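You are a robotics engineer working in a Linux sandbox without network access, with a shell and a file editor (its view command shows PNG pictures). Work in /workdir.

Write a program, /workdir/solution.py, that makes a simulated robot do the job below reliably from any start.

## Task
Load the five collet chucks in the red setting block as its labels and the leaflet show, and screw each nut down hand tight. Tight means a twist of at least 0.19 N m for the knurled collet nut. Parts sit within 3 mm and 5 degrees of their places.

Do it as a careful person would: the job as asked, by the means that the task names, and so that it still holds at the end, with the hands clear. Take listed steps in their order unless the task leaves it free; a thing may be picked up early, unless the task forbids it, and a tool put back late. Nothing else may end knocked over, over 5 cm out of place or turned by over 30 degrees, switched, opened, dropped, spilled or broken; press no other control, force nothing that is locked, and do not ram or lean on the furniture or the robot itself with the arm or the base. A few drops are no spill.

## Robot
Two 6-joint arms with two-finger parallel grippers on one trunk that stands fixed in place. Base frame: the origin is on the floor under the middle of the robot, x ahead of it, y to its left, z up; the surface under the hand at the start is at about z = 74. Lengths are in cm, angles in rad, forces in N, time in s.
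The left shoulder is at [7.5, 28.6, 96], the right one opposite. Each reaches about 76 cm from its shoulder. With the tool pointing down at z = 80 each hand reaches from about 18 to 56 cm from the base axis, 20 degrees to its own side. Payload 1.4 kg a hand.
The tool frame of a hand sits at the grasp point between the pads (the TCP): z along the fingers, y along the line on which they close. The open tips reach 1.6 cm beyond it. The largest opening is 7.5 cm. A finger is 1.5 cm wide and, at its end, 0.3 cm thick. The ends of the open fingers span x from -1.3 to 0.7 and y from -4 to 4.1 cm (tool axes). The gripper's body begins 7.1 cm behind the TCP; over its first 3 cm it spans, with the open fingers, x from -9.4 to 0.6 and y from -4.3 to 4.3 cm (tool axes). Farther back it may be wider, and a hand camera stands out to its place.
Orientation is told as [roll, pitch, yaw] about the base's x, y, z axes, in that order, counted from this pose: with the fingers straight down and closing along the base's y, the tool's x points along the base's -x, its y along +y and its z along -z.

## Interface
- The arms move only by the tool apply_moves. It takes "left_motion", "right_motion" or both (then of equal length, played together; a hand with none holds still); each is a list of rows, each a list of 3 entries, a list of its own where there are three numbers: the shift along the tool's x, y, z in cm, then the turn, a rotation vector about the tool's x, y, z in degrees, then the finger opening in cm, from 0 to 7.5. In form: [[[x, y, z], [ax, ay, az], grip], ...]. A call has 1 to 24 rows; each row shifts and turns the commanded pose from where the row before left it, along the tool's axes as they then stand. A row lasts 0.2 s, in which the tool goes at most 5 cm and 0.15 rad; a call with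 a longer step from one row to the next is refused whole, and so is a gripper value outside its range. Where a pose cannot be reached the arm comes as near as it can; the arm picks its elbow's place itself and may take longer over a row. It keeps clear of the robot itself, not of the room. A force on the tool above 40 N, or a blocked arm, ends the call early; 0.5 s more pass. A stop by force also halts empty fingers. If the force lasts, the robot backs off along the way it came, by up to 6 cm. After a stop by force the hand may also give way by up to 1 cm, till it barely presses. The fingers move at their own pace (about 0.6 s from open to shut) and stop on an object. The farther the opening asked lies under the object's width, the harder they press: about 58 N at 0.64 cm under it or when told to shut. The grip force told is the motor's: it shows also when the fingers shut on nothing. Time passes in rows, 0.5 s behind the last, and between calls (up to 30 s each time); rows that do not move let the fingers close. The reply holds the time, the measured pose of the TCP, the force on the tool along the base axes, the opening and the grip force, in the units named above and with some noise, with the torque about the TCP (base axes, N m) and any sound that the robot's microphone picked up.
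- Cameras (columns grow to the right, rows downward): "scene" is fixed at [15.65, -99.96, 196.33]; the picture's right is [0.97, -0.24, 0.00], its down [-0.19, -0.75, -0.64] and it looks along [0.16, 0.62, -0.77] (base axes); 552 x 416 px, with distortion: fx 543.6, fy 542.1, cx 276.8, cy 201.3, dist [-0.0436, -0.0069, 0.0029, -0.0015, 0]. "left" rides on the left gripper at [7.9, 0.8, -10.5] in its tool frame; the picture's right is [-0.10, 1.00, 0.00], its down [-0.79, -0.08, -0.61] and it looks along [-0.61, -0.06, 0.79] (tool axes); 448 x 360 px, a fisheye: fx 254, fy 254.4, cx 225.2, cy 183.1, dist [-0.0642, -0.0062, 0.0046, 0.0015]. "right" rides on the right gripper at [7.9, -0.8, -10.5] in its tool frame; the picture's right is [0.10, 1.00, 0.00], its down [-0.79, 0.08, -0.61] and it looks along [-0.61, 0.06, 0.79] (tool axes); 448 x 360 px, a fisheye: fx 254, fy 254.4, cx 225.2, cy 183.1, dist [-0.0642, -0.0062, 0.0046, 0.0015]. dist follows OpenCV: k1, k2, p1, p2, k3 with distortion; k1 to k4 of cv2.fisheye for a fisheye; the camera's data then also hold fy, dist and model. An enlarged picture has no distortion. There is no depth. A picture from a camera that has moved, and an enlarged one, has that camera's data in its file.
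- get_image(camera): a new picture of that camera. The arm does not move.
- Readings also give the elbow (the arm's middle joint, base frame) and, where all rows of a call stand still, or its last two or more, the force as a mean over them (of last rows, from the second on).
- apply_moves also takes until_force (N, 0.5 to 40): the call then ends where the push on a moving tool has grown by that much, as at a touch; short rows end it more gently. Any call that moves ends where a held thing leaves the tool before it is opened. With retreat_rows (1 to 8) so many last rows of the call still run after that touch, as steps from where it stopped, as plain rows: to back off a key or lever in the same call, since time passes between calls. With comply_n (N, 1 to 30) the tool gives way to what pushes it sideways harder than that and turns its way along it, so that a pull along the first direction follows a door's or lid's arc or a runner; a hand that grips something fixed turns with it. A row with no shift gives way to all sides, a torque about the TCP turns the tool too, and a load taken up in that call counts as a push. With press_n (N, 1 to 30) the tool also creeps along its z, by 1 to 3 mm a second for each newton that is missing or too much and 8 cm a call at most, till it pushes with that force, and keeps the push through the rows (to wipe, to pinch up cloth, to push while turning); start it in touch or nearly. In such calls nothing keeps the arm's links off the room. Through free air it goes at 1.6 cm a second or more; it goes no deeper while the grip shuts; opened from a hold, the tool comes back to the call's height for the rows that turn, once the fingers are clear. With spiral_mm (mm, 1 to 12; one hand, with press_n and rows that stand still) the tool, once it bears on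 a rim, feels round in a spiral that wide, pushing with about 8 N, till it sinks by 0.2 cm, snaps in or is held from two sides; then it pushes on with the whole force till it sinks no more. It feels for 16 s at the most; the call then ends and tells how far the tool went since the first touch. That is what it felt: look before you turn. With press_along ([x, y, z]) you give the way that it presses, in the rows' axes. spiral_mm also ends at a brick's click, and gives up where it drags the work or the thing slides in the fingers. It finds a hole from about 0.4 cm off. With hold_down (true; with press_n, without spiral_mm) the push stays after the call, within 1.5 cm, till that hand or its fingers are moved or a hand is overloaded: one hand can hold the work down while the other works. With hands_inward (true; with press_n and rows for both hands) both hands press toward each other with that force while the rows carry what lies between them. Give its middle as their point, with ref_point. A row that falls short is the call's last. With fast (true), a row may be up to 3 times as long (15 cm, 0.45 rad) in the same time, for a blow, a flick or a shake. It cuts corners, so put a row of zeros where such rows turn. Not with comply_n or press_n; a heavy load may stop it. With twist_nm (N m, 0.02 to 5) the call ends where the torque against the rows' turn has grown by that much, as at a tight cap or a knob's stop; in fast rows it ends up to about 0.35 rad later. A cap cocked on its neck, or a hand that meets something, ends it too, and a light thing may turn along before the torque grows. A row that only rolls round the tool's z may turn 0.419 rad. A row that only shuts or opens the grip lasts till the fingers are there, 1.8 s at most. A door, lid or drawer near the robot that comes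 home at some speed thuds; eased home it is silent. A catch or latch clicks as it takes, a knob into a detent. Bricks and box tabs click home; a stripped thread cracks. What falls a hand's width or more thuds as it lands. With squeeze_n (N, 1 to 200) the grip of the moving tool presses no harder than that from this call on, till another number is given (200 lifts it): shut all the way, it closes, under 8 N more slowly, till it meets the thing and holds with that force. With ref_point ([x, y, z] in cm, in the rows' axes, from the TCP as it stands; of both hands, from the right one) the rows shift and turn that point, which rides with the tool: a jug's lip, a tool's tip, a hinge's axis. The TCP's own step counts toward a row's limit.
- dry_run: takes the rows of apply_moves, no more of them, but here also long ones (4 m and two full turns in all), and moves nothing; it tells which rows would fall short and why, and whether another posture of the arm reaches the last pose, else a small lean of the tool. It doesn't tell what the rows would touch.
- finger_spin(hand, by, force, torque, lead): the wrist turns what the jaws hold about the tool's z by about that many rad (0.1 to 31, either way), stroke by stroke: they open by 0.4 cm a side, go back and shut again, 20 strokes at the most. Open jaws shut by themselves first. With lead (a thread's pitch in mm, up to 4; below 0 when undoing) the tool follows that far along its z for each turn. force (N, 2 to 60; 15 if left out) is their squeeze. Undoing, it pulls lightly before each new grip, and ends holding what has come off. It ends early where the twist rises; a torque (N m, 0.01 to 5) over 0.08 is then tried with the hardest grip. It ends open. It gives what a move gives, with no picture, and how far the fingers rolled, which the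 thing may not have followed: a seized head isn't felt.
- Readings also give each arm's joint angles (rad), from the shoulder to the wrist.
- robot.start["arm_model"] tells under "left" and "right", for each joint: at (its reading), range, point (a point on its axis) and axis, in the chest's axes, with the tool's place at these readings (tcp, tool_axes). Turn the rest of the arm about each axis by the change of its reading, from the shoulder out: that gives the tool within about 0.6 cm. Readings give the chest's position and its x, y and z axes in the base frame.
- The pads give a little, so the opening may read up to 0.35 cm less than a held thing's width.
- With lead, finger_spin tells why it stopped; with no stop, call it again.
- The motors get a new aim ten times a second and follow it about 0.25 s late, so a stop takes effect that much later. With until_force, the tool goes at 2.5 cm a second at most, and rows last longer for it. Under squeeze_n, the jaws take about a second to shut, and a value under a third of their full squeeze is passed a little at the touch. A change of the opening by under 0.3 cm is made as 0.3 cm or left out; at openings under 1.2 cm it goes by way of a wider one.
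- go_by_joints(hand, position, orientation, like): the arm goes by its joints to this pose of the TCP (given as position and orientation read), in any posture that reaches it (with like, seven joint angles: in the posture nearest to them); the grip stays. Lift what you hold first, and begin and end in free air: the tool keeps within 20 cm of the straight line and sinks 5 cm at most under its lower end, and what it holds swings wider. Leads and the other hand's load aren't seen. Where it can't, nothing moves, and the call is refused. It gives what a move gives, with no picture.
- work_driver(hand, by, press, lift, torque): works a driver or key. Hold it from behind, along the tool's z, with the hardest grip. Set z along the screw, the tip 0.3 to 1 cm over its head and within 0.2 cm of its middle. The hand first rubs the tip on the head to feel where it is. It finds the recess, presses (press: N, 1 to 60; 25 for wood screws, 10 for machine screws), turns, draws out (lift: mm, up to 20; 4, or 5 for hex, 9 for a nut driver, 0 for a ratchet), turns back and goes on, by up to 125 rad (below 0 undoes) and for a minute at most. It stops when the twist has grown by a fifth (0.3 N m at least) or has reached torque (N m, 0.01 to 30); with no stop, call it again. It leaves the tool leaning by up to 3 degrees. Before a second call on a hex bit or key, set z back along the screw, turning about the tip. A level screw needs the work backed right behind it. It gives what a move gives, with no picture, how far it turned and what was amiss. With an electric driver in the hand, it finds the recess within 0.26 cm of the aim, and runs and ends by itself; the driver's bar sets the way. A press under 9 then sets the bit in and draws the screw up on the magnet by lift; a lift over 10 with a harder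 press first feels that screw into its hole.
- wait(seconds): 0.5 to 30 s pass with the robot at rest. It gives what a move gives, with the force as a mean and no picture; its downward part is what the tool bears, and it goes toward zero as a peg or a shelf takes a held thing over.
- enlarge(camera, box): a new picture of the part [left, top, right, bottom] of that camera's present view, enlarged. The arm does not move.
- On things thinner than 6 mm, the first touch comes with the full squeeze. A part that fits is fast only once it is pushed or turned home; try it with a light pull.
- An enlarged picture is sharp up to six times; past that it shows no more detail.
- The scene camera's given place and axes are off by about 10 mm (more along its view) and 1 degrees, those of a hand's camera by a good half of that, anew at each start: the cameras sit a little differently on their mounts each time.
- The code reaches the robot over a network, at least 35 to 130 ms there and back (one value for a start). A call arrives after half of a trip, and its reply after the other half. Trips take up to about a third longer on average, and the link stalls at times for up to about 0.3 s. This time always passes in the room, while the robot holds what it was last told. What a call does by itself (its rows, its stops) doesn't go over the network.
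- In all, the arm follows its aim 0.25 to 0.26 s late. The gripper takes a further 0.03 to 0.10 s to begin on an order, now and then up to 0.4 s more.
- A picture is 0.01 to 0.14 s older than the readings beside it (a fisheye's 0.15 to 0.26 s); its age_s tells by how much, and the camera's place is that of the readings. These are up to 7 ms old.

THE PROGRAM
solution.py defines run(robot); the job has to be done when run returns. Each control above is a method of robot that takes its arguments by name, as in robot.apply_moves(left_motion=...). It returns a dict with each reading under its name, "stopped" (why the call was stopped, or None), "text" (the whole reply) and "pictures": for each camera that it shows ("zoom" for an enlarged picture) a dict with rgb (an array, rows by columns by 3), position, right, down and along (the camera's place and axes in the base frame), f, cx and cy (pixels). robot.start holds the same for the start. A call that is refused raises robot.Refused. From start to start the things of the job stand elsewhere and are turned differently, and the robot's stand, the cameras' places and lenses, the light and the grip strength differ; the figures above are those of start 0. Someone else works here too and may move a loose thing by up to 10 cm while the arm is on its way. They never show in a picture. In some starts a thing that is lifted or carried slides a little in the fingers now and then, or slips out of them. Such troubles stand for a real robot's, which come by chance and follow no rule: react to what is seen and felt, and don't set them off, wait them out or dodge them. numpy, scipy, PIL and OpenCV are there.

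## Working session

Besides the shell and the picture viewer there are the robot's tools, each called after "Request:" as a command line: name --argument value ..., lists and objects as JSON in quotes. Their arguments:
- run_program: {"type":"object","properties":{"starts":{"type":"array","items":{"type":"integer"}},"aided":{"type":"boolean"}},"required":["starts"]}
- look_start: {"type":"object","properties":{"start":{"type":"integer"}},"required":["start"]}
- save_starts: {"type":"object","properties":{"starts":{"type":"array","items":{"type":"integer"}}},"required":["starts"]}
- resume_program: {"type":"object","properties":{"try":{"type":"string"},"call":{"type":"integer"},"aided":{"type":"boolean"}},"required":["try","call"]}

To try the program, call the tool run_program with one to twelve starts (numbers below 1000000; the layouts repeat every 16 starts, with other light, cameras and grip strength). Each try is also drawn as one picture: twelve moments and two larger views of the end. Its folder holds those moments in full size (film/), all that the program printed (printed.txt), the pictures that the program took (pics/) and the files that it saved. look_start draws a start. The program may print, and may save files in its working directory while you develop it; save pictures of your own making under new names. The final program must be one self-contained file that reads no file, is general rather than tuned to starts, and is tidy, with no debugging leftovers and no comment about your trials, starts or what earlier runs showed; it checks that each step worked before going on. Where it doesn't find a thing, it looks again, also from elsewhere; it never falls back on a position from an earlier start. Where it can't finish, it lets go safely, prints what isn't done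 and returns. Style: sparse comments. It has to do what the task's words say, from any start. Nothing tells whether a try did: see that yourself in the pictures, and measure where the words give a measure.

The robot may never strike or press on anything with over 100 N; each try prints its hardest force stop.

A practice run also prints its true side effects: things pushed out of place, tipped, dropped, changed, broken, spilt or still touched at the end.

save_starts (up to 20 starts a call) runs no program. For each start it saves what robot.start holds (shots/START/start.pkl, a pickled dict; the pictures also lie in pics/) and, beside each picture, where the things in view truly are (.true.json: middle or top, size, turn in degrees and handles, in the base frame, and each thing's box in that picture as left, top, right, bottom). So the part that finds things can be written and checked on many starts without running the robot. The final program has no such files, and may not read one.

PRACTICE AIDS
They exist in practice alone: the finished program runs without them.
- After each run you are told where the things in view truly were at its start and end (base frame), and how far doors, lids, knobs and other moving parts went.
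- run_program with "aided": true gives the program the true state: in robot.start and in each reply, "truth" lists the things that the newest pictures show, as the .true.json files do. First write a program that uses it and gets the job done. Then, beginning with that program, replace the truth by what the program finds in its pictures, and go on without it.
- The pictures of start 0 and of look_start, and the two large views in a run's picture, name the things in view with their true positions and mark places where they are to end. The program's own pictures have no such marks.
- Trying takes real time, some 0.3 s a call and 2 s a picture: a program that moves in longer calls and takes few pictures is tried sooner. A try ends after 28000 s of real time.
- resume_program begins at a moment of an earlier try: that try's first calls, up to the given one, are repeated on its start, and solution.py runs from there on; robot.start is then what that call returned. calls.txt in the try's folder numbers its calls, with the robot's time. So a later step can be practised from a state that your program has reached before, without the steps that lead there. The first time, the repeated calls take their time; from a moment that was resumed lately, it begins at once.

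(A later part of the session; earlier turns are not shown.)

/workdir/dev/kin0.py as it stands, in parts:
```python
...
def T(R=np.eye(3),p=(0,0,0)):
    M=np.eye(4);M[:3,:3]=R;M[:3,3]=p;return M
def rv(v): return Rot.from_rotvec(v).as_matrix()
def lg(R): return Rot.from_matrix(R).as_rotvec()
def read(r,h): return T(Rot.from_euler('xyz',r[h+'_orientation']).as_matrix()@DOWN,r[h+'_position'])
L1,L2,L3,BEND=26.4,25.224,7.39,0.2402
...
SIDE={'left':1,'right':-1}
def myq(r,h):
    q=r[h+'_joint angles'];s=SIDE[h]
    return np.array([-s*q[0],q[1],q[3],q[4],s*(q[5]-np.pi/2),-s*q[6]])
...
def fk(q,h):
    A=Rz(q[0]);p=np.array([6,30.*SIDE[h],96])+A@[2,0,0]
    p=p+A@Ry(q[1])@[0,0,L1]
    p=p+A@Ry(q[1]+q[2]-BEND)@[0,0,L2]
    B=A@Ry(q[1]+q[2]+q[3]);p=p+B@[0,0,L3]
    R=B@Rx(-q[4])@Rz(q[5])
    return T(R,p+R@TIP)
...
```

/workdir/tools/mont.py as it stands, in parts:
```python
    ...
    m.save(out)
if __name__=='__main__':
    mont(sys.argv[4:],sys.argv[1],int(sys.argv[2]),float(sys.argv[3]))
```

View /tmp/a.png

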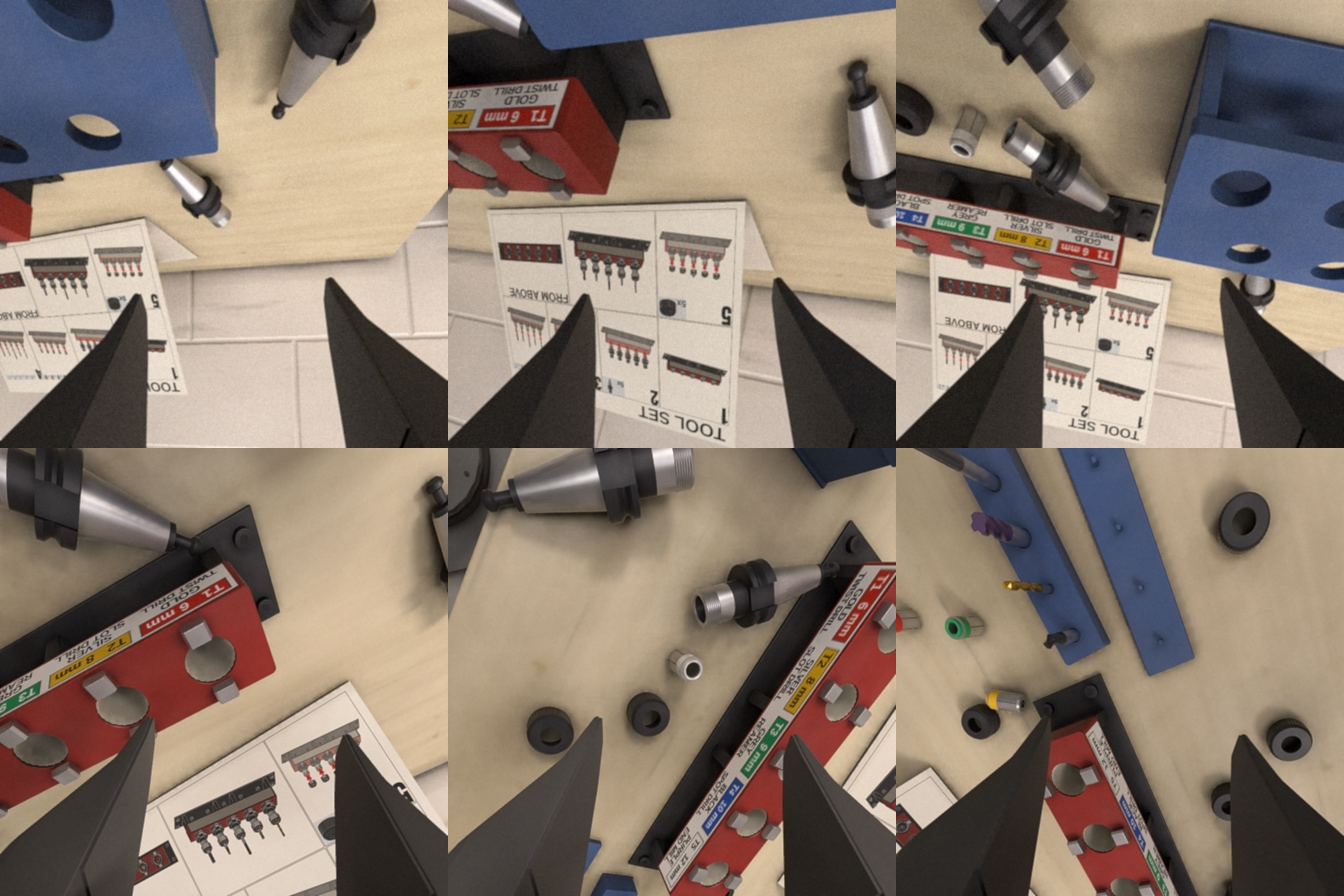

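```bash
cd /workdir/dev && cat > sfm.py <<'EOF'
import sys,pickle,cv2,numpy as np,time
from kin0 import *
import scipy.sparse as sp, scipy.sparse.linalg as spl
def campose(p):
    R=np.array([p['right'],p['down'],p['along']]).T
    u,_,vt=np.linalg.svd(R);return T(u@vt,p['position'])
def rays(p,uv,off=0.5):
    uv=np.asarray(uv,float)+off
    x=(uv[:,0]-p['cx'])/p['f'];y=(uv[:,1]-p['cy'])/p.get('fy',p['f'])
    if p.get('model')=='fisheye':
        rd=np.hypot(x,y)+1e-12;th=rd.copy();k=p['dist']
        for _ in range(12): th=rd/(1+k[0]*th**2+k[1]*th**4+k[2]*th**6+k[3]*th**8)
        return np.c_[x/rd*np.sin(th),y/rd*np.sin(th),np.cos(th)]
    d=np.c_[x,y,np.ones(len(x))];return d/np.linalg.norm(d,axis=1)[:,None]
def feats(L):
    sift=cv2.SIFT_create(nfeatures=2500,contrastThreshold=0.012,enable_precise_upscale=True)
    out=[]
    masks={}
    for h in SIDE:
        for k in ['zoom']:
            g=np.array([cv2.cvtColor(e[k]['rgb'],cv2.COLOR_RGB2GRAY) for e in L if e['h']==h])
            m=(np.percentile(g,90,axis=0)<110).astype(np.uint8)
            masks[h,k]=255*(1-cv2.dilate(m,np.ones((13,13),np.uint8)))
    for e in L:
        D=[];X=[]
        for k in ['zoom']:
            g=cv2.cvtColor(e[k]['rgb'],cv2.COLOR_RGB2GRAY)
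            kp,d=sift.detectAndCompute(cv2.GaussianBlur(g,(0,0),0.6),masks[e['h'],k])
            sel=[i for i,q in enumerate(kp) if q.size<8]
            d=np.sqrt(d/d.sum(1,keepdims=True))
            X.append(rays(e[k],np.array([kp[i].pt for i in sel])));D.append(d[sel])
        out.append((np.vstack(X),np.vstack(D).astype(np.float32)))
    return out
def match(F,C):
    M={}
    for i in range(len(F)):
        for j in range(i):
            di=F[i][0]@C[i][:3,:3].T;dj=F[j][0]@C[j][:3,:3].T
            S=F[i][1]@F[j][1].T
            b=C[i][:3,3]-C[j][:3,3];n=np.cross(di,b);n/=np.linalg.norm(n,axis=1)[:,None]
            S[np.abs(n@dj.T)>0.15]=0
            a=S.argmax(1);s1=S[np.arange(len(a)),a];back=S.argmax(0)
            S[np.arange(len(a)),a]=0;s2=S.max(1)
            ok_=(np.sqrt(2-2*np.minimum(s1,1))<0.8*np.sqrt(2-2*np.minimum(s2,1)))&(back[a]==np.arange(len(a)))&(s1>0.88)
            ii=np.where(ok_)[0];jj=a[ii]
            if len(ii)<15: continue
            p=F[i][0][ii];q=F[j][0][jj]
            E,m=cv2.findEssentialMat(p[:,:2]/p[:,2:],q[:,:2]/q[:,2:],np.eye(3),cv2.RANSAC,0.999,0.002)
            if m is None or m.sum()<15: continue
            m=m.ravel()>0;M[i,j]=(ii[m],jj[m])
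    return M
def tracks(M):
    par={}
    def find(x):
        while par.setdefault(x,x)!=x: par[x]=par[par[x]];x=par[x]
        return x
    for (i,j),(a,b) in M.items():
        for x,y in zip(a,b): par[find((i,x))]=find((j,y))
    G={}
    for x in list(par): G.setdefault(find(x),[]).append(x)
    return [g for g in G.values() if len(g)>=3 and len({i for i,_ in g})>=0.9*len(g)]
def skew(v):
    K=np.zeros(v.shape[:-1]+(3,3));K[...,0,1]=-v[...,2];K[...,0,2]=v[...,1];K[...,1,2]=-v[...,0];return K-np.swapaxes(K,-1,-2)
def ba(C0,F,TR):
    C=[c.copy() for c in C0];n=len(C)
    ci=np.array([i for g in TR for i,_ in g]);pi=np.array([k for k,g in enumerate(TR) for _ in g]);d=np.array([F[i][0][x] for g in TR for i,x in g])
    e1=np.cross(d,[0,1,0]);e1/=np.linalg.norm(e1,axis=1)[:,None];E=np.stack([e1,np.cross(d,e1)],1)
    Rs=np.array([c[:3,:3] for c in C]);ps=np.array([c[:3,3] for c in C])
    w=np.einsum('nij,nj->ni',Rs[ci],d);A=np.eye(3)-w[:,:,None]*w[:,None,:]
    AA=np.zeros((len(TR),3,3));bb=np.zeros((len(TR),3));np.add.at(AA,pi,A);np.add.at(bb,pi,np.einsum('nij,nj->ni',A,ps[ci]))
    X=np.linalg.solve(AA+1e-6*np.eye(3),bb[...,None])[...,0]
    for it,c in enumerate([.05]*3+[.02]*3+[.008]*3+[.003]*4+[.0012]*10):
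        v=np.einsum('nji,nj->ni',Rs[ci],X[pi]-ps[ci]);L=np.linalg.norm(v,axis=1);u=v/L[:,None]
        r=np.einsum('nij,nj->ni',E,u);rn=np.linalg.norm(r,axis=1)
        wt=np.sqrt(1/(1+(rn/c)**2))*((u*d).sum(1)>0.5)*(L>8)*(rn<6*c)/max(c/2,0.001)
        Jv=E@(np.eye(3)-u[:,:,None]*u[:,None,:])/L[:,None,None]*wt[:,None,None]
        JX=Jv@np.swapaxes(Rs[ci],1,2);Jc=np.concatenate([-JX,Jv@skew(v)],2)
        m=len(ci);row=np.arange(2*m).reshape(m,2,1)
        J=sp.csr_matrix((np.concatenate([Jc,JX],2).ravel(),(np.broadcast_to(row,(m,2,9)).ravel(),np.broadcast_to(np.concatenate([ci[:,None]*6+np.arange(6),6*n+pi[:,None]*3+np.arange(3)],1)[:,None,:],(m,2,9)).ravel())),shape=(2*m,6*n+3*len(X)))
        pr=np.zeros(J.shape[1]);pw=np.full(J.shape[1],1e-3)
        for i in range(n):
            pr[6*i:6*i+3]=ps[i]-C0[i][:3,3];pr[6*i+3:6*i+6]=lg(C0[i][:3,:3].T@Rs[i]);pw[6*i:6*i+3]=1/1.0**2;pw[6*i+3:6*i+6]=1/0.08**2
        H=(J.T@J+sp.diags(pw)).tocsr();g=J.T@(r*wt[:,None]).ravel()+pw*pr
        V=np.zeros((len(X),3,3));np.add.at(V,pi,np.swapaxes(JX,1,2)@JX);V+=1e-2*np.eye(3)
        Vi=sp.bsr_matrix((np.linalg.inv(V),np.arange(len(X)),np.arange(len(X)+1))).tocsr();W=H[:6*n,6*n:]
        S=H[:6*n,:6*n].toarray()-(W@Vi@W.T).toarray()
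        dc=-np.linalg.solve(S,g[:6*n]-W@(Vi@g[6*n:]));dx=-Vi@(g[6*n:]+W.T@dc)
        dc=dc.reshape(n,6);ps+=dc[:,:3];Rs=Rs@rv(dc[:,3:]);X+=dx.reshape(-1,3)
    good=rn<0.003
    print('inl',good.mean(),np.median(rn[good])*342,'px')
    cnt=np.bincount(ci[good],minlength=n);pc=np.bincount(pi[good],minlength=len(X))
    return [T(R,p) for R,p in zip(Rs,ps)],X,cnt,pc,np.linalg.inv(S)
if __name__=='__main__':
    cv2.setNumThreads(1)
    run=sys.argv[1];L=pickle.load(open(run+'/log.pkl','rb'));C0=[campose(e['zoom']) for e in L]
    t=time.time();F=feats(L);M=match(F,C0);TR=tracks(M);print(len(M),len(TR),time.time()-t)
    C,X,cnt,pc,cov=ba(C0,F,TR)
    pickle.dump((C,X,cnt,pc,cov),open(run+'/sfm.pkl','wb'))
    print(cnt)
EOF
export OMP_NUM_THREADS=1 OPENBLAS_NUM_THREADS=1
(python3 sfm.py ../runs/004_start0 & python3 sfm.py ../runs/004_start1; wait); (python3 sfm.py ../runs/004_start2 & python3 sfm.py ../runs/004_start3; wait)
python3 - <<'EOF'
from sfm import *
np.set_printoptions(precision=2,suppress=True,linewidth=200)
run='../runs/004_start0';L=pickle.load(open(run+'/log.pkl','rb'));C,X,cnt,pc,cov=pickle.load(open(run+'/sfm.pkl','rb'))
for e,c,n in zip(L,C,cnt):
    if n<60: continue
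    h=e['h'];M=read(e['r'],h);K=np.linalg.inv(M)@campose(e['zoom']);Mt=c@np.linalg.inv(K)
    D=np.linalg.inv(M)@Mt
    print(h[0],n,myq(e['r'],h),'tool',D[:3,3],np.degrees(lg(D[:3,:3])))
EOF
```

```text
1530 1776 77.40158319473267
inl 0.7690069116042197 0.16805897067472042 px
[171  96  21  98 158 159 103 138 110 221 195 128 268 220 179 232 141  63
 170 135 303 272  64 155  62 138 114  53  59  95 111  83 187  52 110  79
   7  32 156 171 131  85 217  10 185 108 102  51  92 173  16 163  38  74
   8 137  47  84 238  38  23 131 106 197 124  96  37  76 129  89  93  49]
1606 1823 78.89343643188477
inl 0.7288703686928164 0.1868815464671974 px
[101  85  40 108 202 187  58  79  46 112 205 148 217 183 115 203 151  34
 166  63 237 243  45 149 101  74 112  45  54 122  80  97 214  22  88  52
  13  55  99 103  70 106 229  38 222 103  91  57  99 192  38 214  65 110
  24 133  53 154 220  50  71  89  96 134 206 123  69  88 106  97  93  98]
1587 1557 59.84711194038391
inl 0.7437582128777924 0.18333699485234392 px
[ 85  60  24  89 151 182  33  44  32 107 157 129 176 153  90 160 138  21
 132  79 198 197  26 115  74  44  77  22  37  84  62  89 191  19  86  45
  26  43 143 111  89 122 204  22 229 142 130  54 121 186  18 225  52  99
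  12 135  54 132 213  58  62 103  96 145 187 110  36 127 118 120 129  97]
1647 1716 66.8257577419281
inl 0.7515959444235825 0.18630004028894884 px
[102  59  29  78 140 171  54  90  59 122 204 114 207 174 136 155 147  29
 165 109 158 210  46 136  90 113 110  43  52  78 100  87 176  27  91  45
  24  59 129 118 112 112 259  31 195  99 102  73 126 151  32 225  58 126
  18 149  46 153 232  52  97 109 117 132 168 111  80 127 129 103 117 129]
l 101 [ 0.24 -0.34  2.37  0.43 -0.32  0.27] tool [-0.51  0.89 -0.54] [-1.5  -0.52 -0.43]
l 85 [-0.52  0.84  0.67  1.32  0.3   0.66] tool [ 0.08 -0.04 -0.24] [-2.09 -0.36 -1.37]
l 108 [-0.55  0.79  0.97  0.74 -0.02  0.4 ] tool [-0.15 -0.8  -0.23] [-1.31 -0.53 -0.95]
l 202 [-1.02  0.21  1.78  0.75  0.33 -0.53] tool [ 0.32 -0.51 -0.75] [ 0.14 -2.02 -1.63]
l 187 [-0.19  0.21  2.    0.26 -0.26 -0.14] tool [-0.29 -0.05 -0.35] [-1.   -1.05 -0.7 ]
l 79 [-0.22  0.14  1.77  0.73  0.34  0.22] tool [-0.28  0.68 -0.28] [-1.53 -1.3  -1.57]
l 112 [-0.51 -0.43  2.49  0.47  0.23 -0.85] tool [-0.75 -0.02 -0.62] [ 0.88 -1.84 -1.53]
l 205 [-0.85 -0.16  2.31  0.48  0.37 -0.93] tool [-0.25 -0.19 -0.73] [ 1.12 -1.83 -1.8 ]
l 148 [-0.81  0.35  1.41  0.9  -0.05 -1.15] tool [ 0.7  -0.63 -0.52] [ 0.91 -1.48 -0.81]
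l 217 [-0.75 -0.23  2.18  0.71  0.48 -1.42] tool [-0.48 -0.53 -0.74] [ 2.14 -1.08 -1.75]
l 183 [-0.78 -0.23  2.21  0.74  0.41 -1.52] tool [-0.48 -0.46 -0.72] [ 2.21 -1.06 -1.82]
l 115 [-0.44 -0.04  1.88  1.    0.22 -0.41] tool [-0.35  0.26 -0.42] [-0.33 -2.24 -0.98]
l 203 [-0.48 -0.27  2.    0.86  0.28  0.06] tool [-0.2   0.6  -0.54] [-1.   -1.69 -1.53]
l 151 [-0.86  0.35  1.43  1.2   0.27 -0.9 ] tool [ 0.25 -0.27 -0.41] [ 0.7  -2.24 -1.36]
l 166 [-0.31 -0.26  2.24  0.68 -0.22 -0.61] tool [-0.45  0.1  -0.64] [-0.46 -1.8  -0.65]
l 63 [-0.74  0.09  1.8   1.19  0.45 -1.07] tool [-0.28  0.03 -0.3 ] [ 1.38 -2.36 -1.72]
l 237 [-1.02  0.19  1.74  1.11  0.85 -0.99] tool [-0.15 -0.04 -0.55] [ 1.33 -2.28 -2.7 ]
l 243 [-0.5  -0.39  2.36  0.49  0.08 -0.61] tool [-0.5  -0.12 -0.76] [ 0.35 -1.71 -1.15]
l 149 [-0.59  0.49  1.17  0.99  0.01  0.07] tool [-0.02 -0.28 -0.39] [-1.3  -1.16 -1.11]
l 101 [-0.7   0.07  1.66  1.04 -0.3  -1.33] tool [ 0.41 -0.29 -0.53] [ 0.78 -1.71 -0.57]
l 74 [-0.49  0.45  1.36  1.04  0.42 -0.93] tool [-0.22 -0.49 -0.27] [ 0.94 -2.14 -1.45]
l 112 [-0.55 -0.07  1.96  0.73 -0.21  0.24] tool [ 0.15 -0.01 -0.68] [-1.68 -0.68 -0.77]
l 122 [-0.38  0.49  1.46  0.62 -0.14  0.66] tool [ 0.11 -0.01 -0.31] [-1.75  0.18 -0.94]
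l 80 [-0.03 -0.18  1.97  1.1  -0.34 -1.12] tool [-0.75 -0.3  -0.55] [ 0.16 -2.07 -0.02]
l 97 [ 0.03  0.23  1.76  0.6  -0.49  0.92] tool [ 0.18  0.4  -0.42] [-1.37  1.15 -0.26]
l 214 [-0.9  -0.17  2.23  0.58  0.36 -1.29] tool [-0.2  -0.39 -0.85] [ 1.77 -1.36 -1.78]
l 88 [-0.62  0.12  1.71  1.19  0.07 -0.46] tool [ 0.03  0.21 -0.31] [-0.69 -2.23 -0.94]
r 99 [ 1.11  0.41  1.33  0.79 -0.35  0.02] tool [-0.49 -0.77  0.69] [2.3  1.39 0.36]
r 103 [ 0.81  0.47  1.26  0.96 -0.    1.09] tool [-0.29 -0.58  0.65] [ 3.05 -0.8   1.03]
r 70 [0.58 0.85 0.85 1.07 0.04 1.08] tool [-0.33 -0.72  0.74] [ 3.   -0.66  1.27]
r 106 [ 0.1  -0.07  1.94  1.04  0.26  0.23] tool [ 0.21 -0.63  0.24] [2.11 0.79 1.58]
r 229 [ 0.81  0.27  1.59  0.87 -0.64  0.97] tool [-0.36 -0.73  0.3 ] [ 2.75 -0.35  0.18]
r 222 [ 0.83  0.04  1.62  1.05 -0.37  1.01] tool [-0.34 -0.71  0.33] [ 2.86 -0.51  0.61]
r 103 [0.38 0.02 2.12 0.64 0.23 1.47] tool [-0.04 -1.03  0.47] [ 2.47 -1.33  1.47]
r 91 [0.96 0.   1.87 0.55 0.02 0.38] tool [-0.29 -0.88  0.69] [2.98 0.7  1.13]
r 99 [-0.12 -0.13  1.94  1.23  0.52  0.71] tool [ 0.28 -0.91  0.38] [ 2.28 -0.08  1.87]
r 192 [ 1.19  0.36  1.45  1.18 -0.56  1.67] tool [-0.41 -0.42  0.39] [ 2.27 -1.74  0.27]
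r 214 [ 0.45 -0.21  2.05  0.67  0.09  0.  ] tool [-0.03 -0.77  0.29] [2.2  1.22 1.47]
r 65 [-0.15  0.45  1.65  1.04  0.46  0.78] tool [ 0.18 -0.97  0.48] [2.46 0.09 1.79]
r 110 [ 0.08 -0.7   2.54  0.76  0.43 -0.81] tool [-0.   -0.26  0.33] [0.89 1.27 2.1 ]
r 133 [ 0.51  0.36  1.31  1.08 -0.23  1.28] tool [-0.29 -0.73  0.34] [ 2.85 -0.72  0.9 ]
r 154 [ 0.36 -0.38  2.23  0.72 -0.29  0.18] tool [ 0.13 -0.77  0.1 ] [2.16 1.05 0.97]
r 220 [ 0.92  0.54  1.23  0.81 -0.54  1.2 ] tool [-0.3  -0.64  0.69] [ 2.9  -0.89  0.15]
r 71 [ 0.46 -0.01  2.02  0.68 -0.62  0.95] tool [-0.15 -1.04  0.15] [ 2.66 -0.16  0.34]
r 89 [ 0.26  0.26  1.52  0.82  0.34 -0.67] tool [-0.12 -0.59  0.5 ] [0.77 1.53 1.71]
r 96 [0.35 0.73 1.1  0.86 0.33 0.38] tool [-0.3  -0.96  0.58] [2.75 0.72 1.96]
r 134 [ 0.74  0.38  1.66  0.47 -0.09  0.21] tool [-0.15 -0.9   0.6 ] [2.52 1.18 1.1 ]
r 206 [ 1.15  0.37  1.43  1.4  -0.67  1.42] tool [-0.59 -0.46  0.17] [ 2.41 -1.25  0.46]
r 123 [ 0.73  0.14  1.64  0.81  0.26 -0.31] tool [-0.32 -0.72  0.56] [1.74 1.6  1.42]
r 69 [-0.51 -0.15  2.15  0.92  0.53 -1.55] tool [-0.22  0.06  0.3 ] [-0.59  0.44  2.13]
r 88 [0.13 0.19 1.94 0.87 0.46 0.78] tool [ 0.03 -0.93  0.38] [ 2.37 -0.17  2.02]
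r 106 [ 0.86  0.68  1.08  0.7  -0.24 -0.15] tool [-0.28 -0.83  0.77] [1.89 1.65 0.68]
r 97 [0.21 0.31 1.59 1.1  0.26 0.25] tool [ 0.05 -0.62  0.34] [2.25 0.78 1.48]
r 93 [0.31 0.1  2.04 0.59 0.05 1.36] tool [-0.19 -1.09  0.4 ] [ 2.7  -0.97  1.52]
r 98 [-0.09  0.15  1.48  1.13  0.06  0.53] tool [ 0.03 -0.91  0.25] [2.4  0.82 1.35]
```

```bash
cd /workdir/dev && cat > fitk.py <<'EOF'
from sfm import *
from scipy.optimize import least_squares
np.set_printoptions(precision=2,suppress=True,linewidth=200)
def ex(v): return T(rv(v[3:6]),v[:3])
def frames(q,h):
    A=Rz(q[0]);p0=np.array([6,30.*SIDE[h],96]);p1=p0+A@[2,0,0]
    p2=p1+A@Ry(q[1])@[0,0,L1];p3=p2+A@Ry(q[1]+q[2]-BEND)@[0,0,L2]
    B=A@Ry(q[1]+q[2]+q[3]);p4=p3+B@[0,0,L3];R=B@Rx(-q[4])@Rz(q[5])
    return np.array([p0,p1,p2,p3,p4,p4]),np.array([[0,0,1],A[:,1],A[:,1],A[:,1],-B[:,0],R[:,2]]),T(R,p4+R@TIP)
def torque(q,h):
    P,Ax,M=frames(q,h)
    com=[(1,(P[1]+P[2])/2,1.25),(2,(P[2]+P[3])/2,0.85),(3,(P[3]+P[4])/2,0.45),(4,P[4]+3*M[:3,2],0.35),(5,P[4]+8*M[:3,2],0.5)]
    return np.array([sum(m*np.cross(c-P[j],[0,0,-9.81])@Ax[j] for k,c,m in com if k>=j)/100 for j in range(6)])
def load(run):
    L=pickle.load(open(run+'/log.pkl','rb'));C,X,cnt,pc,cov=pickle.load(open(run+'/sfm.pkl','rb'))
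    D=[];prev={}
    for i,(e,c,n) in enumerate(zip(L,C,cnt)):
        h=e['h'];M=read(e['r'],h);q=myq(e['r'],h);s=np.sign(q-prev.get(h,q));prev[h]=q
        if n>=70: D.append(dict(h=h,q=q,M=M,K=np.linalg.inv(M)@campose(e['zoom']),c0=campose(e['zoom']),c=c,n=n,tau=torque(q,h),s=s,i=i))
    return D
if __name__=='__main__':
  for st in range(4):
    D=load(f'../runs/004_start{st}')
    for opts in [(),('sag',),('sag','back'),('sag','gain'),('sag','base'),('sag','back','gain','base')]:
        def unpack(x,h):
            o=7+(0 if h=='left' else 36);return x[o:o+36].reshape(6,6)
        def res(x,full=False):
            out=[]
            for d in D:
                h=d['h'];dq,cam,sag,back,gain,base=unpack(x,h)
                q=d['q']+dq+sag*d['tau']*('sag' in opts)+back*d['s']*('back' in opts)+gain*d['q']*('gain' in opts)
                B=T(p=[6,30*SIDE[h],96]);B=B@ex(base*('base' in opts))@np.linalg.inv(B)
                P=B@fk(q,h)@np.linalg.inv(fk(d['q'],h))@d['c0']@ex(cam)
                c=d['c'].copy();c[:3,3]=(c[:3,3]-[45,0,85])*(1+x[6]);c=ex(x[:6])@c;c[:3,3]+=[45,0,85]
                E=np.linalg.inv(P)@c;r=lg(E[:3,:3])
                out.append(np.r_[E[:3,3]+np.cross(r,[0,0,25]),np.degrees(r)*.5])
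            if full: return np.array(out)
            return np.r_[np.ravel(out),x*np.r_[[.01]*7,np.tile(np.r_[[.3]*6,[.03]*3,[1]*3,[.1]*18,[.02]*3,[.3]*3],2)]]
        s=least_squares(res,np.zeros(79),max_nfev=6);R=res(s.x,True)
        print(st,opts,'rms mm',np.sqrt((R[:,:3]**2).mean(0))*10,'deg',np.sqrt((R[:,3:]**2).mean(0))*2)
        if len(opts) in(1,4):
            for h in SIDE:
                u=unpack(s.x,h);print('   ',h,'dq',np.degrees(u[0]),'cam',u[1][:3],np.degrees(u[1][3:]),'sag',np.degrees(u[2]))
                if len(opts)==4: print('       back',np.degrees(u[3]),'gain%',u[4]*100,'base',u[5][:3],np.degrees(u[5][3:]))
EOF
export OMP_NUM_THREADS=1 OPENBLAS_NUM_THREADS=1; time python3 fitk.py
```

```text
0 () rms mm [0.95 0.66 0.56] deg [0.15 0.14 0.17]
0 ('sag',) rms mm [0.81 0.5  0.43] deg [0.1  0.11 0.13]
    left dq [-2.12 -0.37  0.44 -2.08  2.11 -4.27] cam [ 0.11 -0.2   0.16] [ 0.27 -1.17  1.31] sag [ 0.    0.07 -0.05  0.48  1.47 -0.  ]
    right dq [-0.83 -0.13  0.64  0.34 -1.04 -0.47] cam [-0.44 -0.    0.48] [-0.26 -1.5   0.45] sag [-0.    0.04  0.11  0.29  0.23  0.  ]
0 ('sag', 'back') rms mm [0.42 0.28 0.41] deg [0.1  0.08 0.1 ]
0 ('sag', 'gain') rms mm [0.76 0.5  0.39] deg [0.1  0.1  0.12]
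0 ('sag', 'base') rms mm [0.76 0.45 0.39] deg [0.06 0.1  0.08]
0 ('sag', 'back', 'gain', 'base') rms mm [0.31 0.23 0.28] deg [0.05 0.05 0.04]
    left dq [-0.92  0.48 -1.01 -1.82  2.2  -2.4 ] cam [-0.28 -0.22  0.18] [ 0.19 -0.05 -0.13] sag [ 0.   -0.1   0.27 -0.03  1.65  0.  ]
       back [-0.13 -0.02 -0.01  0.   -0.04 -0.01] gain% [-0.03  1.68 -0.19 -0.44  0.43  0.01] base [-0.24  0.22  0.07] [-0.04  0.14 -0.92]
    right dq [-0.21  0.43  0.56  0.54 -1.06  1.27] cam [-0.77 -0.04  0.53] [-0.3  -0.48 -0.88] sag [-0.    0.06  0.07  0.37 -1.23 -0.  ]
       back [-0.13 -0.    0.01  0.01 -0.05 -0.03] gain% [ 0.1  -0.09  0.06 -0.13 -1.81  0.03] base [0.23 0.03 0.  ] [ 0.19 -0.86 -0.21]
1 () rms mm [0.84 0.67 0.53] deg [0.14 0.13 0.15]
1 ('sag',) rms mm [0.7  0.44 0.37] deg [0.07 0.1  0.1 ]
    left dq [ 0.59 -0.04  0.78 -0.17 -1.86  0.3 ] cam [-0.36 -0.03  1.22] [-0.11 -0.38  0.23] sag [ 0.    0.07 -0.07  0.5   1.29 -0.  ]
    right dq [ 0.52  0.1  -0.37  0.78 -1.68  3.15] cam [-0.54  0.1   0.18] [ 0.55 -0.17 -0.03] sag [-0.    0.05  0.06  0.43  0.73  0.  ]
1 ('sag', 'back') rms mm [0.35 0.27 0.26] deg [0.06 0.06 0.06]
1 ('sag', 'gain') rms mm [0.67 0.45 0.36] deg [0.08 0.09 0.09]
1 ('sag', 'base') rms mm [0.67 0.42 0.37] deg [0.07 0.1  0.09]
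1 ('sag', 'back', 'gain', 'base') rms mm [0.31 0.25 0.24] deg [0.05 0.05 0.04]
    left dq [ 0.29  0.21 -0.26  0.06 -1.88  0.26] cam [-0.35  0.    1.2 ] [-0.15 -0.46  0.25] sag [0.   0.05 0.05 0.28 1.81 0.  ]
       back [-0.13 -0.01 -0.01  0.   -0.05 -0.04] gain% [-0.01  0.07  0.07 -0.05  0.61  0.02] base [-0.05  0.15  0.05] [ 0.17 -0.29  0.29]
    right dq [ 0.28  0.04 -0.21  0.94 -1.67  3.17] cam [-0.51  0.09  0.19] [ 0.54 -0.2   0.01] sag [ 0.    0.12 -0.01  0.37 -1.54 -0.  ]
       back [-0.11 -0.02  0.   -0.01 -0.04 -0.03] gain% [ 0.07 -0.71  0.04 -0.15 -2.    0.01] base [ 0.06 -0.01  0.04] [ 0.13 -0.66  0.28]
2 () rms mm [0.96 0.7  0.6 ] deg [0.15 0.13 0.17]
2 ('sag',) rms mm [0.79 0.51 0.5 ] deg [0.08 0.11 0.11]
    left dq [-0.98 -0.1   0.74 -1.96  1.17  0.08] cam [-0.12  0.62  0.73] [0.36 0.04 0.13] sag [-0.    0.08 -0.12  0.6   1.46 -0.  ]
    right dq [-1.59  0.07  0.27 -0.6   2.67  0.75] cam [-0.3  -0.73 -0.5 ] [-0.78 -0.59  0.49] sag [0.   0.05 0.11 0.31 0.67 0.  ]
2 ('sag', 'back') rms mm [0.47 0.34 0.45] deg [0.07 0.07 0.09]
2 ('sag', 'gain') rms mm [0.74 0.47 0.47] deg [0.08 0.1  0.1 ]
2 ('sag', 'base') rms mm [0.7  0.43 0.47] deg [0.06 0.1  0.09]
2 ('sag', 'back', 'gain', 'base') rms mm [0.37 0.28 0.36] deg [0.05 0.05 0.06]
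    left dq [-0.39  0.25 -0.3  -2.02  1.15 -0.86] cam [0.02 0.56 0.75] [ 0.27 -0.54  0.83] sag [-0.    0.01  0.07  0.34 -0.12 -0.  ]
       back [-0.13 -0.02 -0.01  0.01 -0.03 -0.04] gain% [ 0.08  0.49 -0.   -0.11 -0.94  0.03] base [-0.21  0.23  0.07] [ 0.06  0.05 -0.39]
    right dq [-0.65  0.41  0.43 -0.28  2.68  1.74] cam [-0.48 -0.73 -0.49] [-0.75 -0.03 -0.21] sag [-0.    0.04  0.06  0.16 -2.03 -0.  ]
       back [-0.11 -0.01 -0.   -0.   -0.05 -0.03] gain% [ 0.1  -0.1  -0.16 -0.32 -2.21 -0.03] base [ 0.13 -0.07  0.  ] [-0.16 -0.54 -0.65]
3 () rms mm [0.84 0.69 0.51] deg [0.14 0.13 0.14]
3 ('sag',) rms mm [0.77 0.49 0.42] deg [0.08 0.11 0.09]
    left dq [-1.89 -0.25  0.91 -2.86  0.43 -4.29] cam [-0.33  0.25  0.5 ] [ 0.34 -0.45  0.35] sag [-0.    0.06 -0.08  0.49  1.12 -0.  ]
    right dq [-1.43 -0.19  0.39  1.03 -0.97 -1.2 ] cam [-0.07 -0.6   0.02] [ 0.51 -1.01  0.81] sag [-0.    0.05  0.07  0.43  0.77  0.  ]
3 ('sag', 'back') rms mm [0.32 0.26 0.23] deg [0.06 0.05 0.05]
3 ('sag', 'gain') rms mm [0.75 0.49 0.41] deg [0.07 0.1  0.09]
3 ('sag', 'base') rms mm [0.76 0.46 0.41] deg [0.07 0.11 0.08]
3 ('sag', 'back', 'gain', 'base') rms mm [0.32 0.22 0.18] deg [0.05 0.04 0.05]
    left dq [-0.74  0.84 -0.92 -2.24  0.4  -3.07] cam [-0.59  0.26  0.59] [ 0.39  0.26 -0.56] sag [-0.   -0.06  0.26 -0.01  1.64 -0.  ]
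       back [-0.13  0.    0.    0.01 -0.05 -0.03] gain% [-0.1   1.1  -0.18 -0.63  0.3  -0.  ] base [-0.29  0.23  0.08] [-0.03 -0.43 -0.74]
    right dq [-0.49 -0.11  0.7   1.06 -1.01 -0.81] cam [-0.15 -0.56 -0.01] [ 0.46 -0.75  0.5 ] sag [ 0.    0.07  0.03  0.39 -1.96  0.  ]
       back [-0.15 -0.01  0.   -0.   -0.04 -0.02] gain% [ 0.08 -0.33 -0.15 -0.11 -2.27 -0.  ] base [ 0.34  0.13 -0.03] [ 0.19 -0.24 -0.49]
real	1m37.950s
user	1m37.713s
sys	0m0.172s
```

```bash
cd /workdir/dev
export OMP_NUM_THREADS=1 OPENBLAS_NUM_THREADS=1
python3 - <<'EOF'
import cv2,json,numpy as np
R='../runs/003_start0/pics/'
def ld(n): return cv2.imread(R+n+'.png',0),json.load(open(R+n+'.json'))
s=cv2.SIFT_create(contrastThreshold=0.02,enable_precise_upscale=True)
for a,b in [('043_zoom','044_zoom'),('043_zoom','046_zoom'),('043_zoom','047_zoom'),('044_zoom','045_zoom'),('044_zoom','046_zoom')]:
    (A,pa),(B,pb)=ld(a),ld(b)
    k=pb['f']/pa['f']
    H=np.array([[1/k,0,pa['cx']-pb['cx']/k],[0,1/k,pa['cy']-pb['cy']/k]],np.float32)
    Bb=cv2.GaussianBlur(B,(0,0),max(0.5,0.6*k))
    W=H.copy();cv2.findTransformECC(Bb.astype(np.float32),A.astype(np.float32),W,cv2.MOTION_AFFINE,(3,200,1e-7),None,1)
    c=np.array([224,224,1.]);print(a,b,k,(W-H)@c,W[0,0]*k,W[1,1]*k, 'if edge convention expect',0.5/k-0.5)
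EOF
cat > fitk2.py <<'EOF'
from fitk import *
DD=[load(f'../runs/004_start{st}') for st in range(4)]
def build(D,mode):
    A=[];b=[]
    for d in D:
        h=d['h'];P,Ax,M=frames(d['q'],h);c0=d['c0'];R=c0[:3,:3];pt=c0[:3,3]+25*R[:,2]
        J=np.vstack([R.T@np.cross(Ax,pt-P).T,R.T@Ax.T*57.3*.5])
        Jc=np.zeros((6,6));Jc[:3,:3]=np.eye(3);Jc[:3,3:]=-skew(np.array([0,0,25.]));Jc[3:,3:]=np.eye(3)*57.3*.5
        Jw=np.zeros((6,7));Jw[:3,:3]=R.T;Jw[:3,3:6]=-R.T@skew(pt-[45,0,85]);Jw[3:,3:6]=R.T*57.3*.5;Jw[:3,6]=R.T@(c0[:3,3]-[45,0,85])
        own=np.zeros((6,24));o=0 if h=='left' else 12;own[:,o:o+6]=J;own[:,o+6:o+12]=Jc
        t=d['tau'];g=np.tanh(t/mode)
        sh=np.hstack([J*t,J*d['s']*(1-abs(g)),J*g])
        E=np.linalg.inv(c0)@d['c'];r=lg(E[:3,:3])
        A.append((np.hstack([Jw,own]),sh));b.append(np.r_[E[:3,3]+np.cross(r,[0,0,25]),np.degrees(r)*.5])
    return np.vstack([a[0] for a in A]),np.vstack([a[1] for a in A]),np.concatenate(b)
def apply(d,x,y,mode):
    h=d['h'];o=7 if h=='left' else 19;t=d['tau'];g=np.tanh(t/mode)
    q=d['q']+x[o:o+6]+y[:6]*t+y[6:12]*d['s']*(1-abs(g))+y[12:]*g
    P=fk(q,h)@np.linalg.inv(fk(d['q'],h))@d['c0']@ex(x[o+6:o+12])
    P[:3,3]=(P[:3,3]-[45,0,85])*(1+x[6]);P=ex(x[:6])@P;P[:3,3]+=[45,0,85]
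    E=np.linalg.inv(P)@d['c'];r=lg(E[:3,:3])
    return np.r_[E[:3,3]+np.cross(r,[0,0,25]),np.degrees(r)*.5]
import scipy.linalg as sl
for mode in [0.03,0.1,0.3,1.0]:
    B=[build(D,mode) for D in DD]
    A=np.hstack([sl.block_diag(*[b[0] for b in B]),np.vstack([b[1] for b in B])])
    pri=np.r_[np.tile(np.r_[[.01]*7,np.tile(np.r_[[.3]*6,[.03]*3,[2]*3],2)],4),[3]*18];x=np.zeros(A.shape[1])
    for it in range(5):
        r=np.concatenate([apply(d,x[31*k:31*k+31],x[-18:],mode) for k,D in enumerate(DD) for d in D])
        x+=np.linalg.solve(A.T@A+np.diag(pri**2),A.T@r-pri**2*x)
    r=r.reshape(-1,6);print(mode,np.sqrt((r**2).mean(0))*[10,10,10,2,2,2])
    np.set_printoptions(precision=3);print(np.degrees(x[-18:]).reshape(3,6))
    for k in range(4): print('  scale',x[31*k+6],np.degrees(x[31*k+7:31*k+13]),np.degrees(x[31*k+19:31*k+25]))
print(np.array([d['tau'] for d in DD[0]])[:8])
EOF
python3 fitk2.py
```

```text
043_zoom 044_zoom 6.652631578947369 [-0.32584668 -0.24731285] 1.002933 0.9980838 if edge convention expect -0.4248417721518987
043_zoom 046_zoom 5.807655502392344 [-0.24578913 -0.18099379] 0.9933022 0.9965596 if edge convention expect -0.41390673916625476
043_zoom 047_zoom 5.817224880382775 [-0.21687422 -0.18398311] 0.995843 1.0009748 if edge convention expect -0.4140483632176345
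044_zoom 045_zoom 0.9181530494821633 [0.19912337 0.22098223] 1.0004674 1.0002296 if edge convention expect 0.044571518094939755
044_zoom 046_zoom 0.8729861910241656 [0.18014051 0.14441869] 0.9994065 0.99997807 if edge convention expect 0.07274674575712647
0.03 [0.4  0.31 0.38 0.08 0.07 0.08]
[[ 0.     0.053  0.04   0.373  0.492 -0.   ]
 [-0.122  0.     0.     0.027 -0.112 -0.027]
 [ 0.     0.005  0.008  0.049  0.115 -0.   ]]
  scale 0.014063755945501872 [-2.212  0.017 -0.203 -2.113  2.014 -2.561] [-0.949 -0.162  0.792  0.548 -1.052  0.452]
  scale 0.010364168247241729 [ 0.501  0.256  0.024 -0.134 -1.9    0.555] [ 0.42   0.157 -0.353  0.841 -1.664  3.029]
  scale 0.0012412434552510582 [-1.048  0.305 -0.337 -1.857  1.114  0.105] [-1.709  0.165  0.352 -0.493  2.69   1.282]
  scale 0.01816777749997739 [-1.963 -0.064  0.076 -2.739  0.382 -3.735] [-1.504 -0.144  0.477  1.066 -0.951 -0.168]
0.1 [0.391 0.309 0.378 0.076 0.071 0.084]
[[ 0.     0.052  0.037  0.366  0.211 -0.   ]
 [-0.125  0.378  0.    -0.011 -0.082 -0.027]
 [ 0.     0.357  0.009  0.058  0.181 -0.   ]]
  scale 0.01400175595745899 [-2.201 -0.324 -0.192 -2.125  2.006 -2.588] [-0.957 -0.496  0.806  0.532 -1.052  0.453]
  scale 0.010344785156071377 [ 0.508 -0.083  0.03  -0.141 -1.905  0.529] [ 0.41  -0.181 -0.334  0.826 -1.666  3.038]
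  scale 0.001174176557640234 [-1.037 -0.033 -0.337 -1.857  1.105  0.045] [-1.718 -0.169  0.363 -0.507  2.69   1.331]
  scale 0.018082037887909116 [-1.951 -0.401  0.074 -2.738  0.373 -3.801] [-1.516 -0.479  0.49   1.051 -0.952 -0.15 ]
0.3 [0.39  0.308 0.375 0.076 0.073 0.085]
[[ 0.     0.051  0.042  0.36  -0.908 -0.   ]
 [-0.126  0.099  0.    -0.017 -0.066 -0.027]
 [ 0.     0.098  0.007  0.027  0.679 -0.   ]]
  scale 0.013988549819433368 [-2.201 -0.056 -0.227 -2.086  2.    -2.565] [-0.961 -0.231  0.783  0.571 -1.073  0.551]
  scale 0.010360071411459887 [ 0.502  0.186 -0.013 -0.097 -1.909  0.582] [ 0.402  0.077 -0.357  0.871 -1.687  3.047]
  scale 0.0011567884556085667 [-1.04   0.241 -0.375 -1.815  1.098  0.001] [-1.725  0.096  0.348 -0.471  2.677  1.381]
  scale 0.018067211718562536 [-1.953 -0.131  0.034 -2.694  0.367 -3.781] [-1.522 -0.217  0.469  1.09  -0.973 -0.182]
1.0 [0.41  0.306 0.379 0.081 0.075 0.085]
[[ 0.     0.052  0.059  0.372 -0.343 -0.   ]
 [-0.125  0.097 -0.011 -0.005 -0.058 -0.026]
 [ 0.    -0.006  0.002 -0.003  1.32  -0.   ]]
  scale 0.013997309792635868 [-2.209  0.05  -0.321 -2.055  2.005 -2.531] [-0.955 -0.137  0.708  0.593 -1.092  0.64 ]
  scale 0.010362684877873778 [ 0.489  0.291 -0.11  -0.068 -1.902  0.613] [ 0.404  0.169 -0.428  0.887 -1.706  3.088]
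  scale 0.0011619206587672904 [-1.05   0.346 -0.458 -1.794  1.104 -0.033] [-1.718  0.191  0.28  -0.454  2.663  1.397]
  scale 0.018061270670382698 [-1.962 -0.03  -0.053 -2.669  0.374 -3.687] [-1.514 -0.12   0.398  1.107 -0.991 -0.228]
[[ 0.     2.573  4.936  0.778  0.12   0.   ]
 [ 0.     9.79   4.457  0.381 -0.138 -0.   ]
 [ 0.    10.135  5.02   0.757  0.01   0.   ]
 [ 0.     6.211  4.678  0.483 -0.149 -0.   ]
 [ 0.     6.204  4.734  0.789  0.101 -0.   ]
 [ 0.     5.86   4.836  0.591 -0.146  0.   ]
 [ 0.     1.86   4.862  0.725 -0.093 -0.   ]
 [ 0.     3.466  4.625  0.602 -0.158  0.   ]]
```

```bash
cd /workdir/dev && export OMP_NUM_THREADS=1 OPENBLAS_NUM_THREADS=1
cat > linkfit.py <<'EOF'
import kin0,pickle,numpy as np
from kin0 import *
from sfm import campose
from scipy.optimize import least_squares
np.set_printoptions(precision=4,suppress=True,linewidth=200)
D=[]
for s in range(4):
    for e in pickle.load(open(f'../runs/004_start{s}/log.pkl','rb')): D.append((e['h'],myq(e['r'],e['h']),read(e['r'],e['h']),campose(e['zoom']),s))
def res(x):
    kin0.L1,kin0.L2,kin0.L3,kin0.BEND=x[:4];kin0.TIP=x[4:7]
    return np.concatenate([fk(q,h)[:3,3]+x[7:10]*[1,SIDE[h],1]-M[:3,3] for h,q,M,c,s in D])
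s=least_squares(res,[26.4,25.224,7.39,.2402,4.34,0,16.66,0,0,0]);print(s.x,s.fun.std())
print(np.array([lg(fk(q,h)[:3,:3].T@M[:3,:3]) for h,q,M,c,s in D]).mean(0))
for h in SIDE:
  for st in range(4):
    K=np.array([np.linalg.inv(M)@c for hh,q,M,c,s in D if hh==h and s==st]);print(h,np.median(K,0)[:3].T.ravel(),K.std(0)[:3,3])
for s in range(0,16,2):
    d=pickle.load(open(f'../shots/{s}/start.pkl','rb'));p=d['pictures']['left'];print(s,(np.linalg.inv(read(d,'left'))@campose(p))[:3,2:].T.ravel(),p['f'],p['cx'],p['cy'],p['dist'],p['rgb'].shape,d['pictures']['scene']['f'])
EOF
python3 linkfit.py
```

```text
[26.3985 25.2143  7.4075  0.2405  4.4023 -0.0007 16.6204  0.0087 -0.0068 -0.0072] 0.026701707729625383
[ 0.0001  0.0001 -0.    ]
left [ -0.0987   0.9951  -0.0002  -0.7872  -0.0782  -0.6118  -0.6087  -0.0602   0.791    7.9063   0.7521 -10.5068] [0.0205 0.0217 0.0154]
left [ -0.0969   0.9953   0.0001  -0.7873  -0.0767  -0.6118  -0.6089  -0.0595   0.791    7.923    0.7992 -10.5321] [0.0295 0.0241 0.0198]
left [ -0.0963   0.9954  -0.0001  -0.7869  -0.0762  -0.6123  -0.6094  -0.0588   0.7906   7.9316   0.7646 -10.5251] [0.0223 0.0197 0.019 ]
left [ -0.097    0.9953  -0.001   -0.7874  -0.0774  -0.6116  -0.6088  -0.0587   0.7912   7.8686   0.7487 -10.5078] [0.0211 0.0344 0.0189]
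right [  0.0963   0.9954  -0.0004  -0.7872   0.076   -0.612   -0.6092   0.0591   0.7908   7.9714  -0.8023 -10.4461] [0.0208 0.0417 0.0236]
right [  0.0978   0.9952  -0.0001  -0.7873   0.0774  -0.6117  -0.6088   0.0597   0.7911   7.9188  -0.7497 -10.3816] [0.0316 0.028  0.0204]
right [  0.0985   0.9951  -0.0002  -0.7869   0.0778  -0.6122  -0.6091   0.0605   0.7907   7.9596  -0.7365 -10.4192] [0.0311 0.0358 0.0242]
right [  0.0979   0.9952  -0.0008  -0.7873   0.0769  -0.6117  -0.6088   0.0603   0.7911   7.97    -0.8479 -10.4161] [0.062  0.042  0.0262]
0 [ -0.6088  -0.058    0.7912   7.899    0.7236 -10.5104] 254.0 225.2 183.1 [-0.0642 -0.0062  0.0046  0.0015] (360, 448, 3) 543.6
2 [ -0.6088  -0.0602   0.791    7.9575   0.7686 -10.5222] 254.0 225.2 183.1 [-0.0642 -0.0062  0.0046  0.0015] (360, 448, 3) 384.2
4 [ -0.6091  -0.059    0.7909   7.8826   0.8042 -10.5433] 254.0 225.2 183.1 [-0.0642 -0.0062  0.0046  0.0015] (360, 448, 3) 379.0
6 [ -0.6105  -0.061    0.7896   7.9514   0.7296 -10.5018] 254.0 225.2 183.1 [-0.0642 -0.0062  0.0046  0.0015] (360, 448, 3) 528.9
8 [ -0.6096  -0.0597   0.7905   7.9071   0.7143 -10.5405] 254.0 225.2 183.1 [-0.0642 -0.0062  0.0046  0.0015] (360, 448, 3) 543.6
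10 [ -0.6085  -0.0584   0.7914   7.9196   0.706  -10.5186] 254.0 225.2 183.1 [-0.0642 -0.0062  0.0046  0.0015] (360, 448, 3) 543.6
12 [ -0.6087  -0.0608   0.7911   7.8929   0.7553 -10.5136] 254.0 225.2 183.1 [-0.0642 -0.0062  0.0046  0.0015] (360, 448, 3) 407.4
14 [ -0.6091  -0.0597   0.7908   7.969    0.7229 -10.5214] 254.0 225.2 183.1 [-0.0642 -0.0062  0.0046  0.0015] (360, 448, 3) 356.0
```

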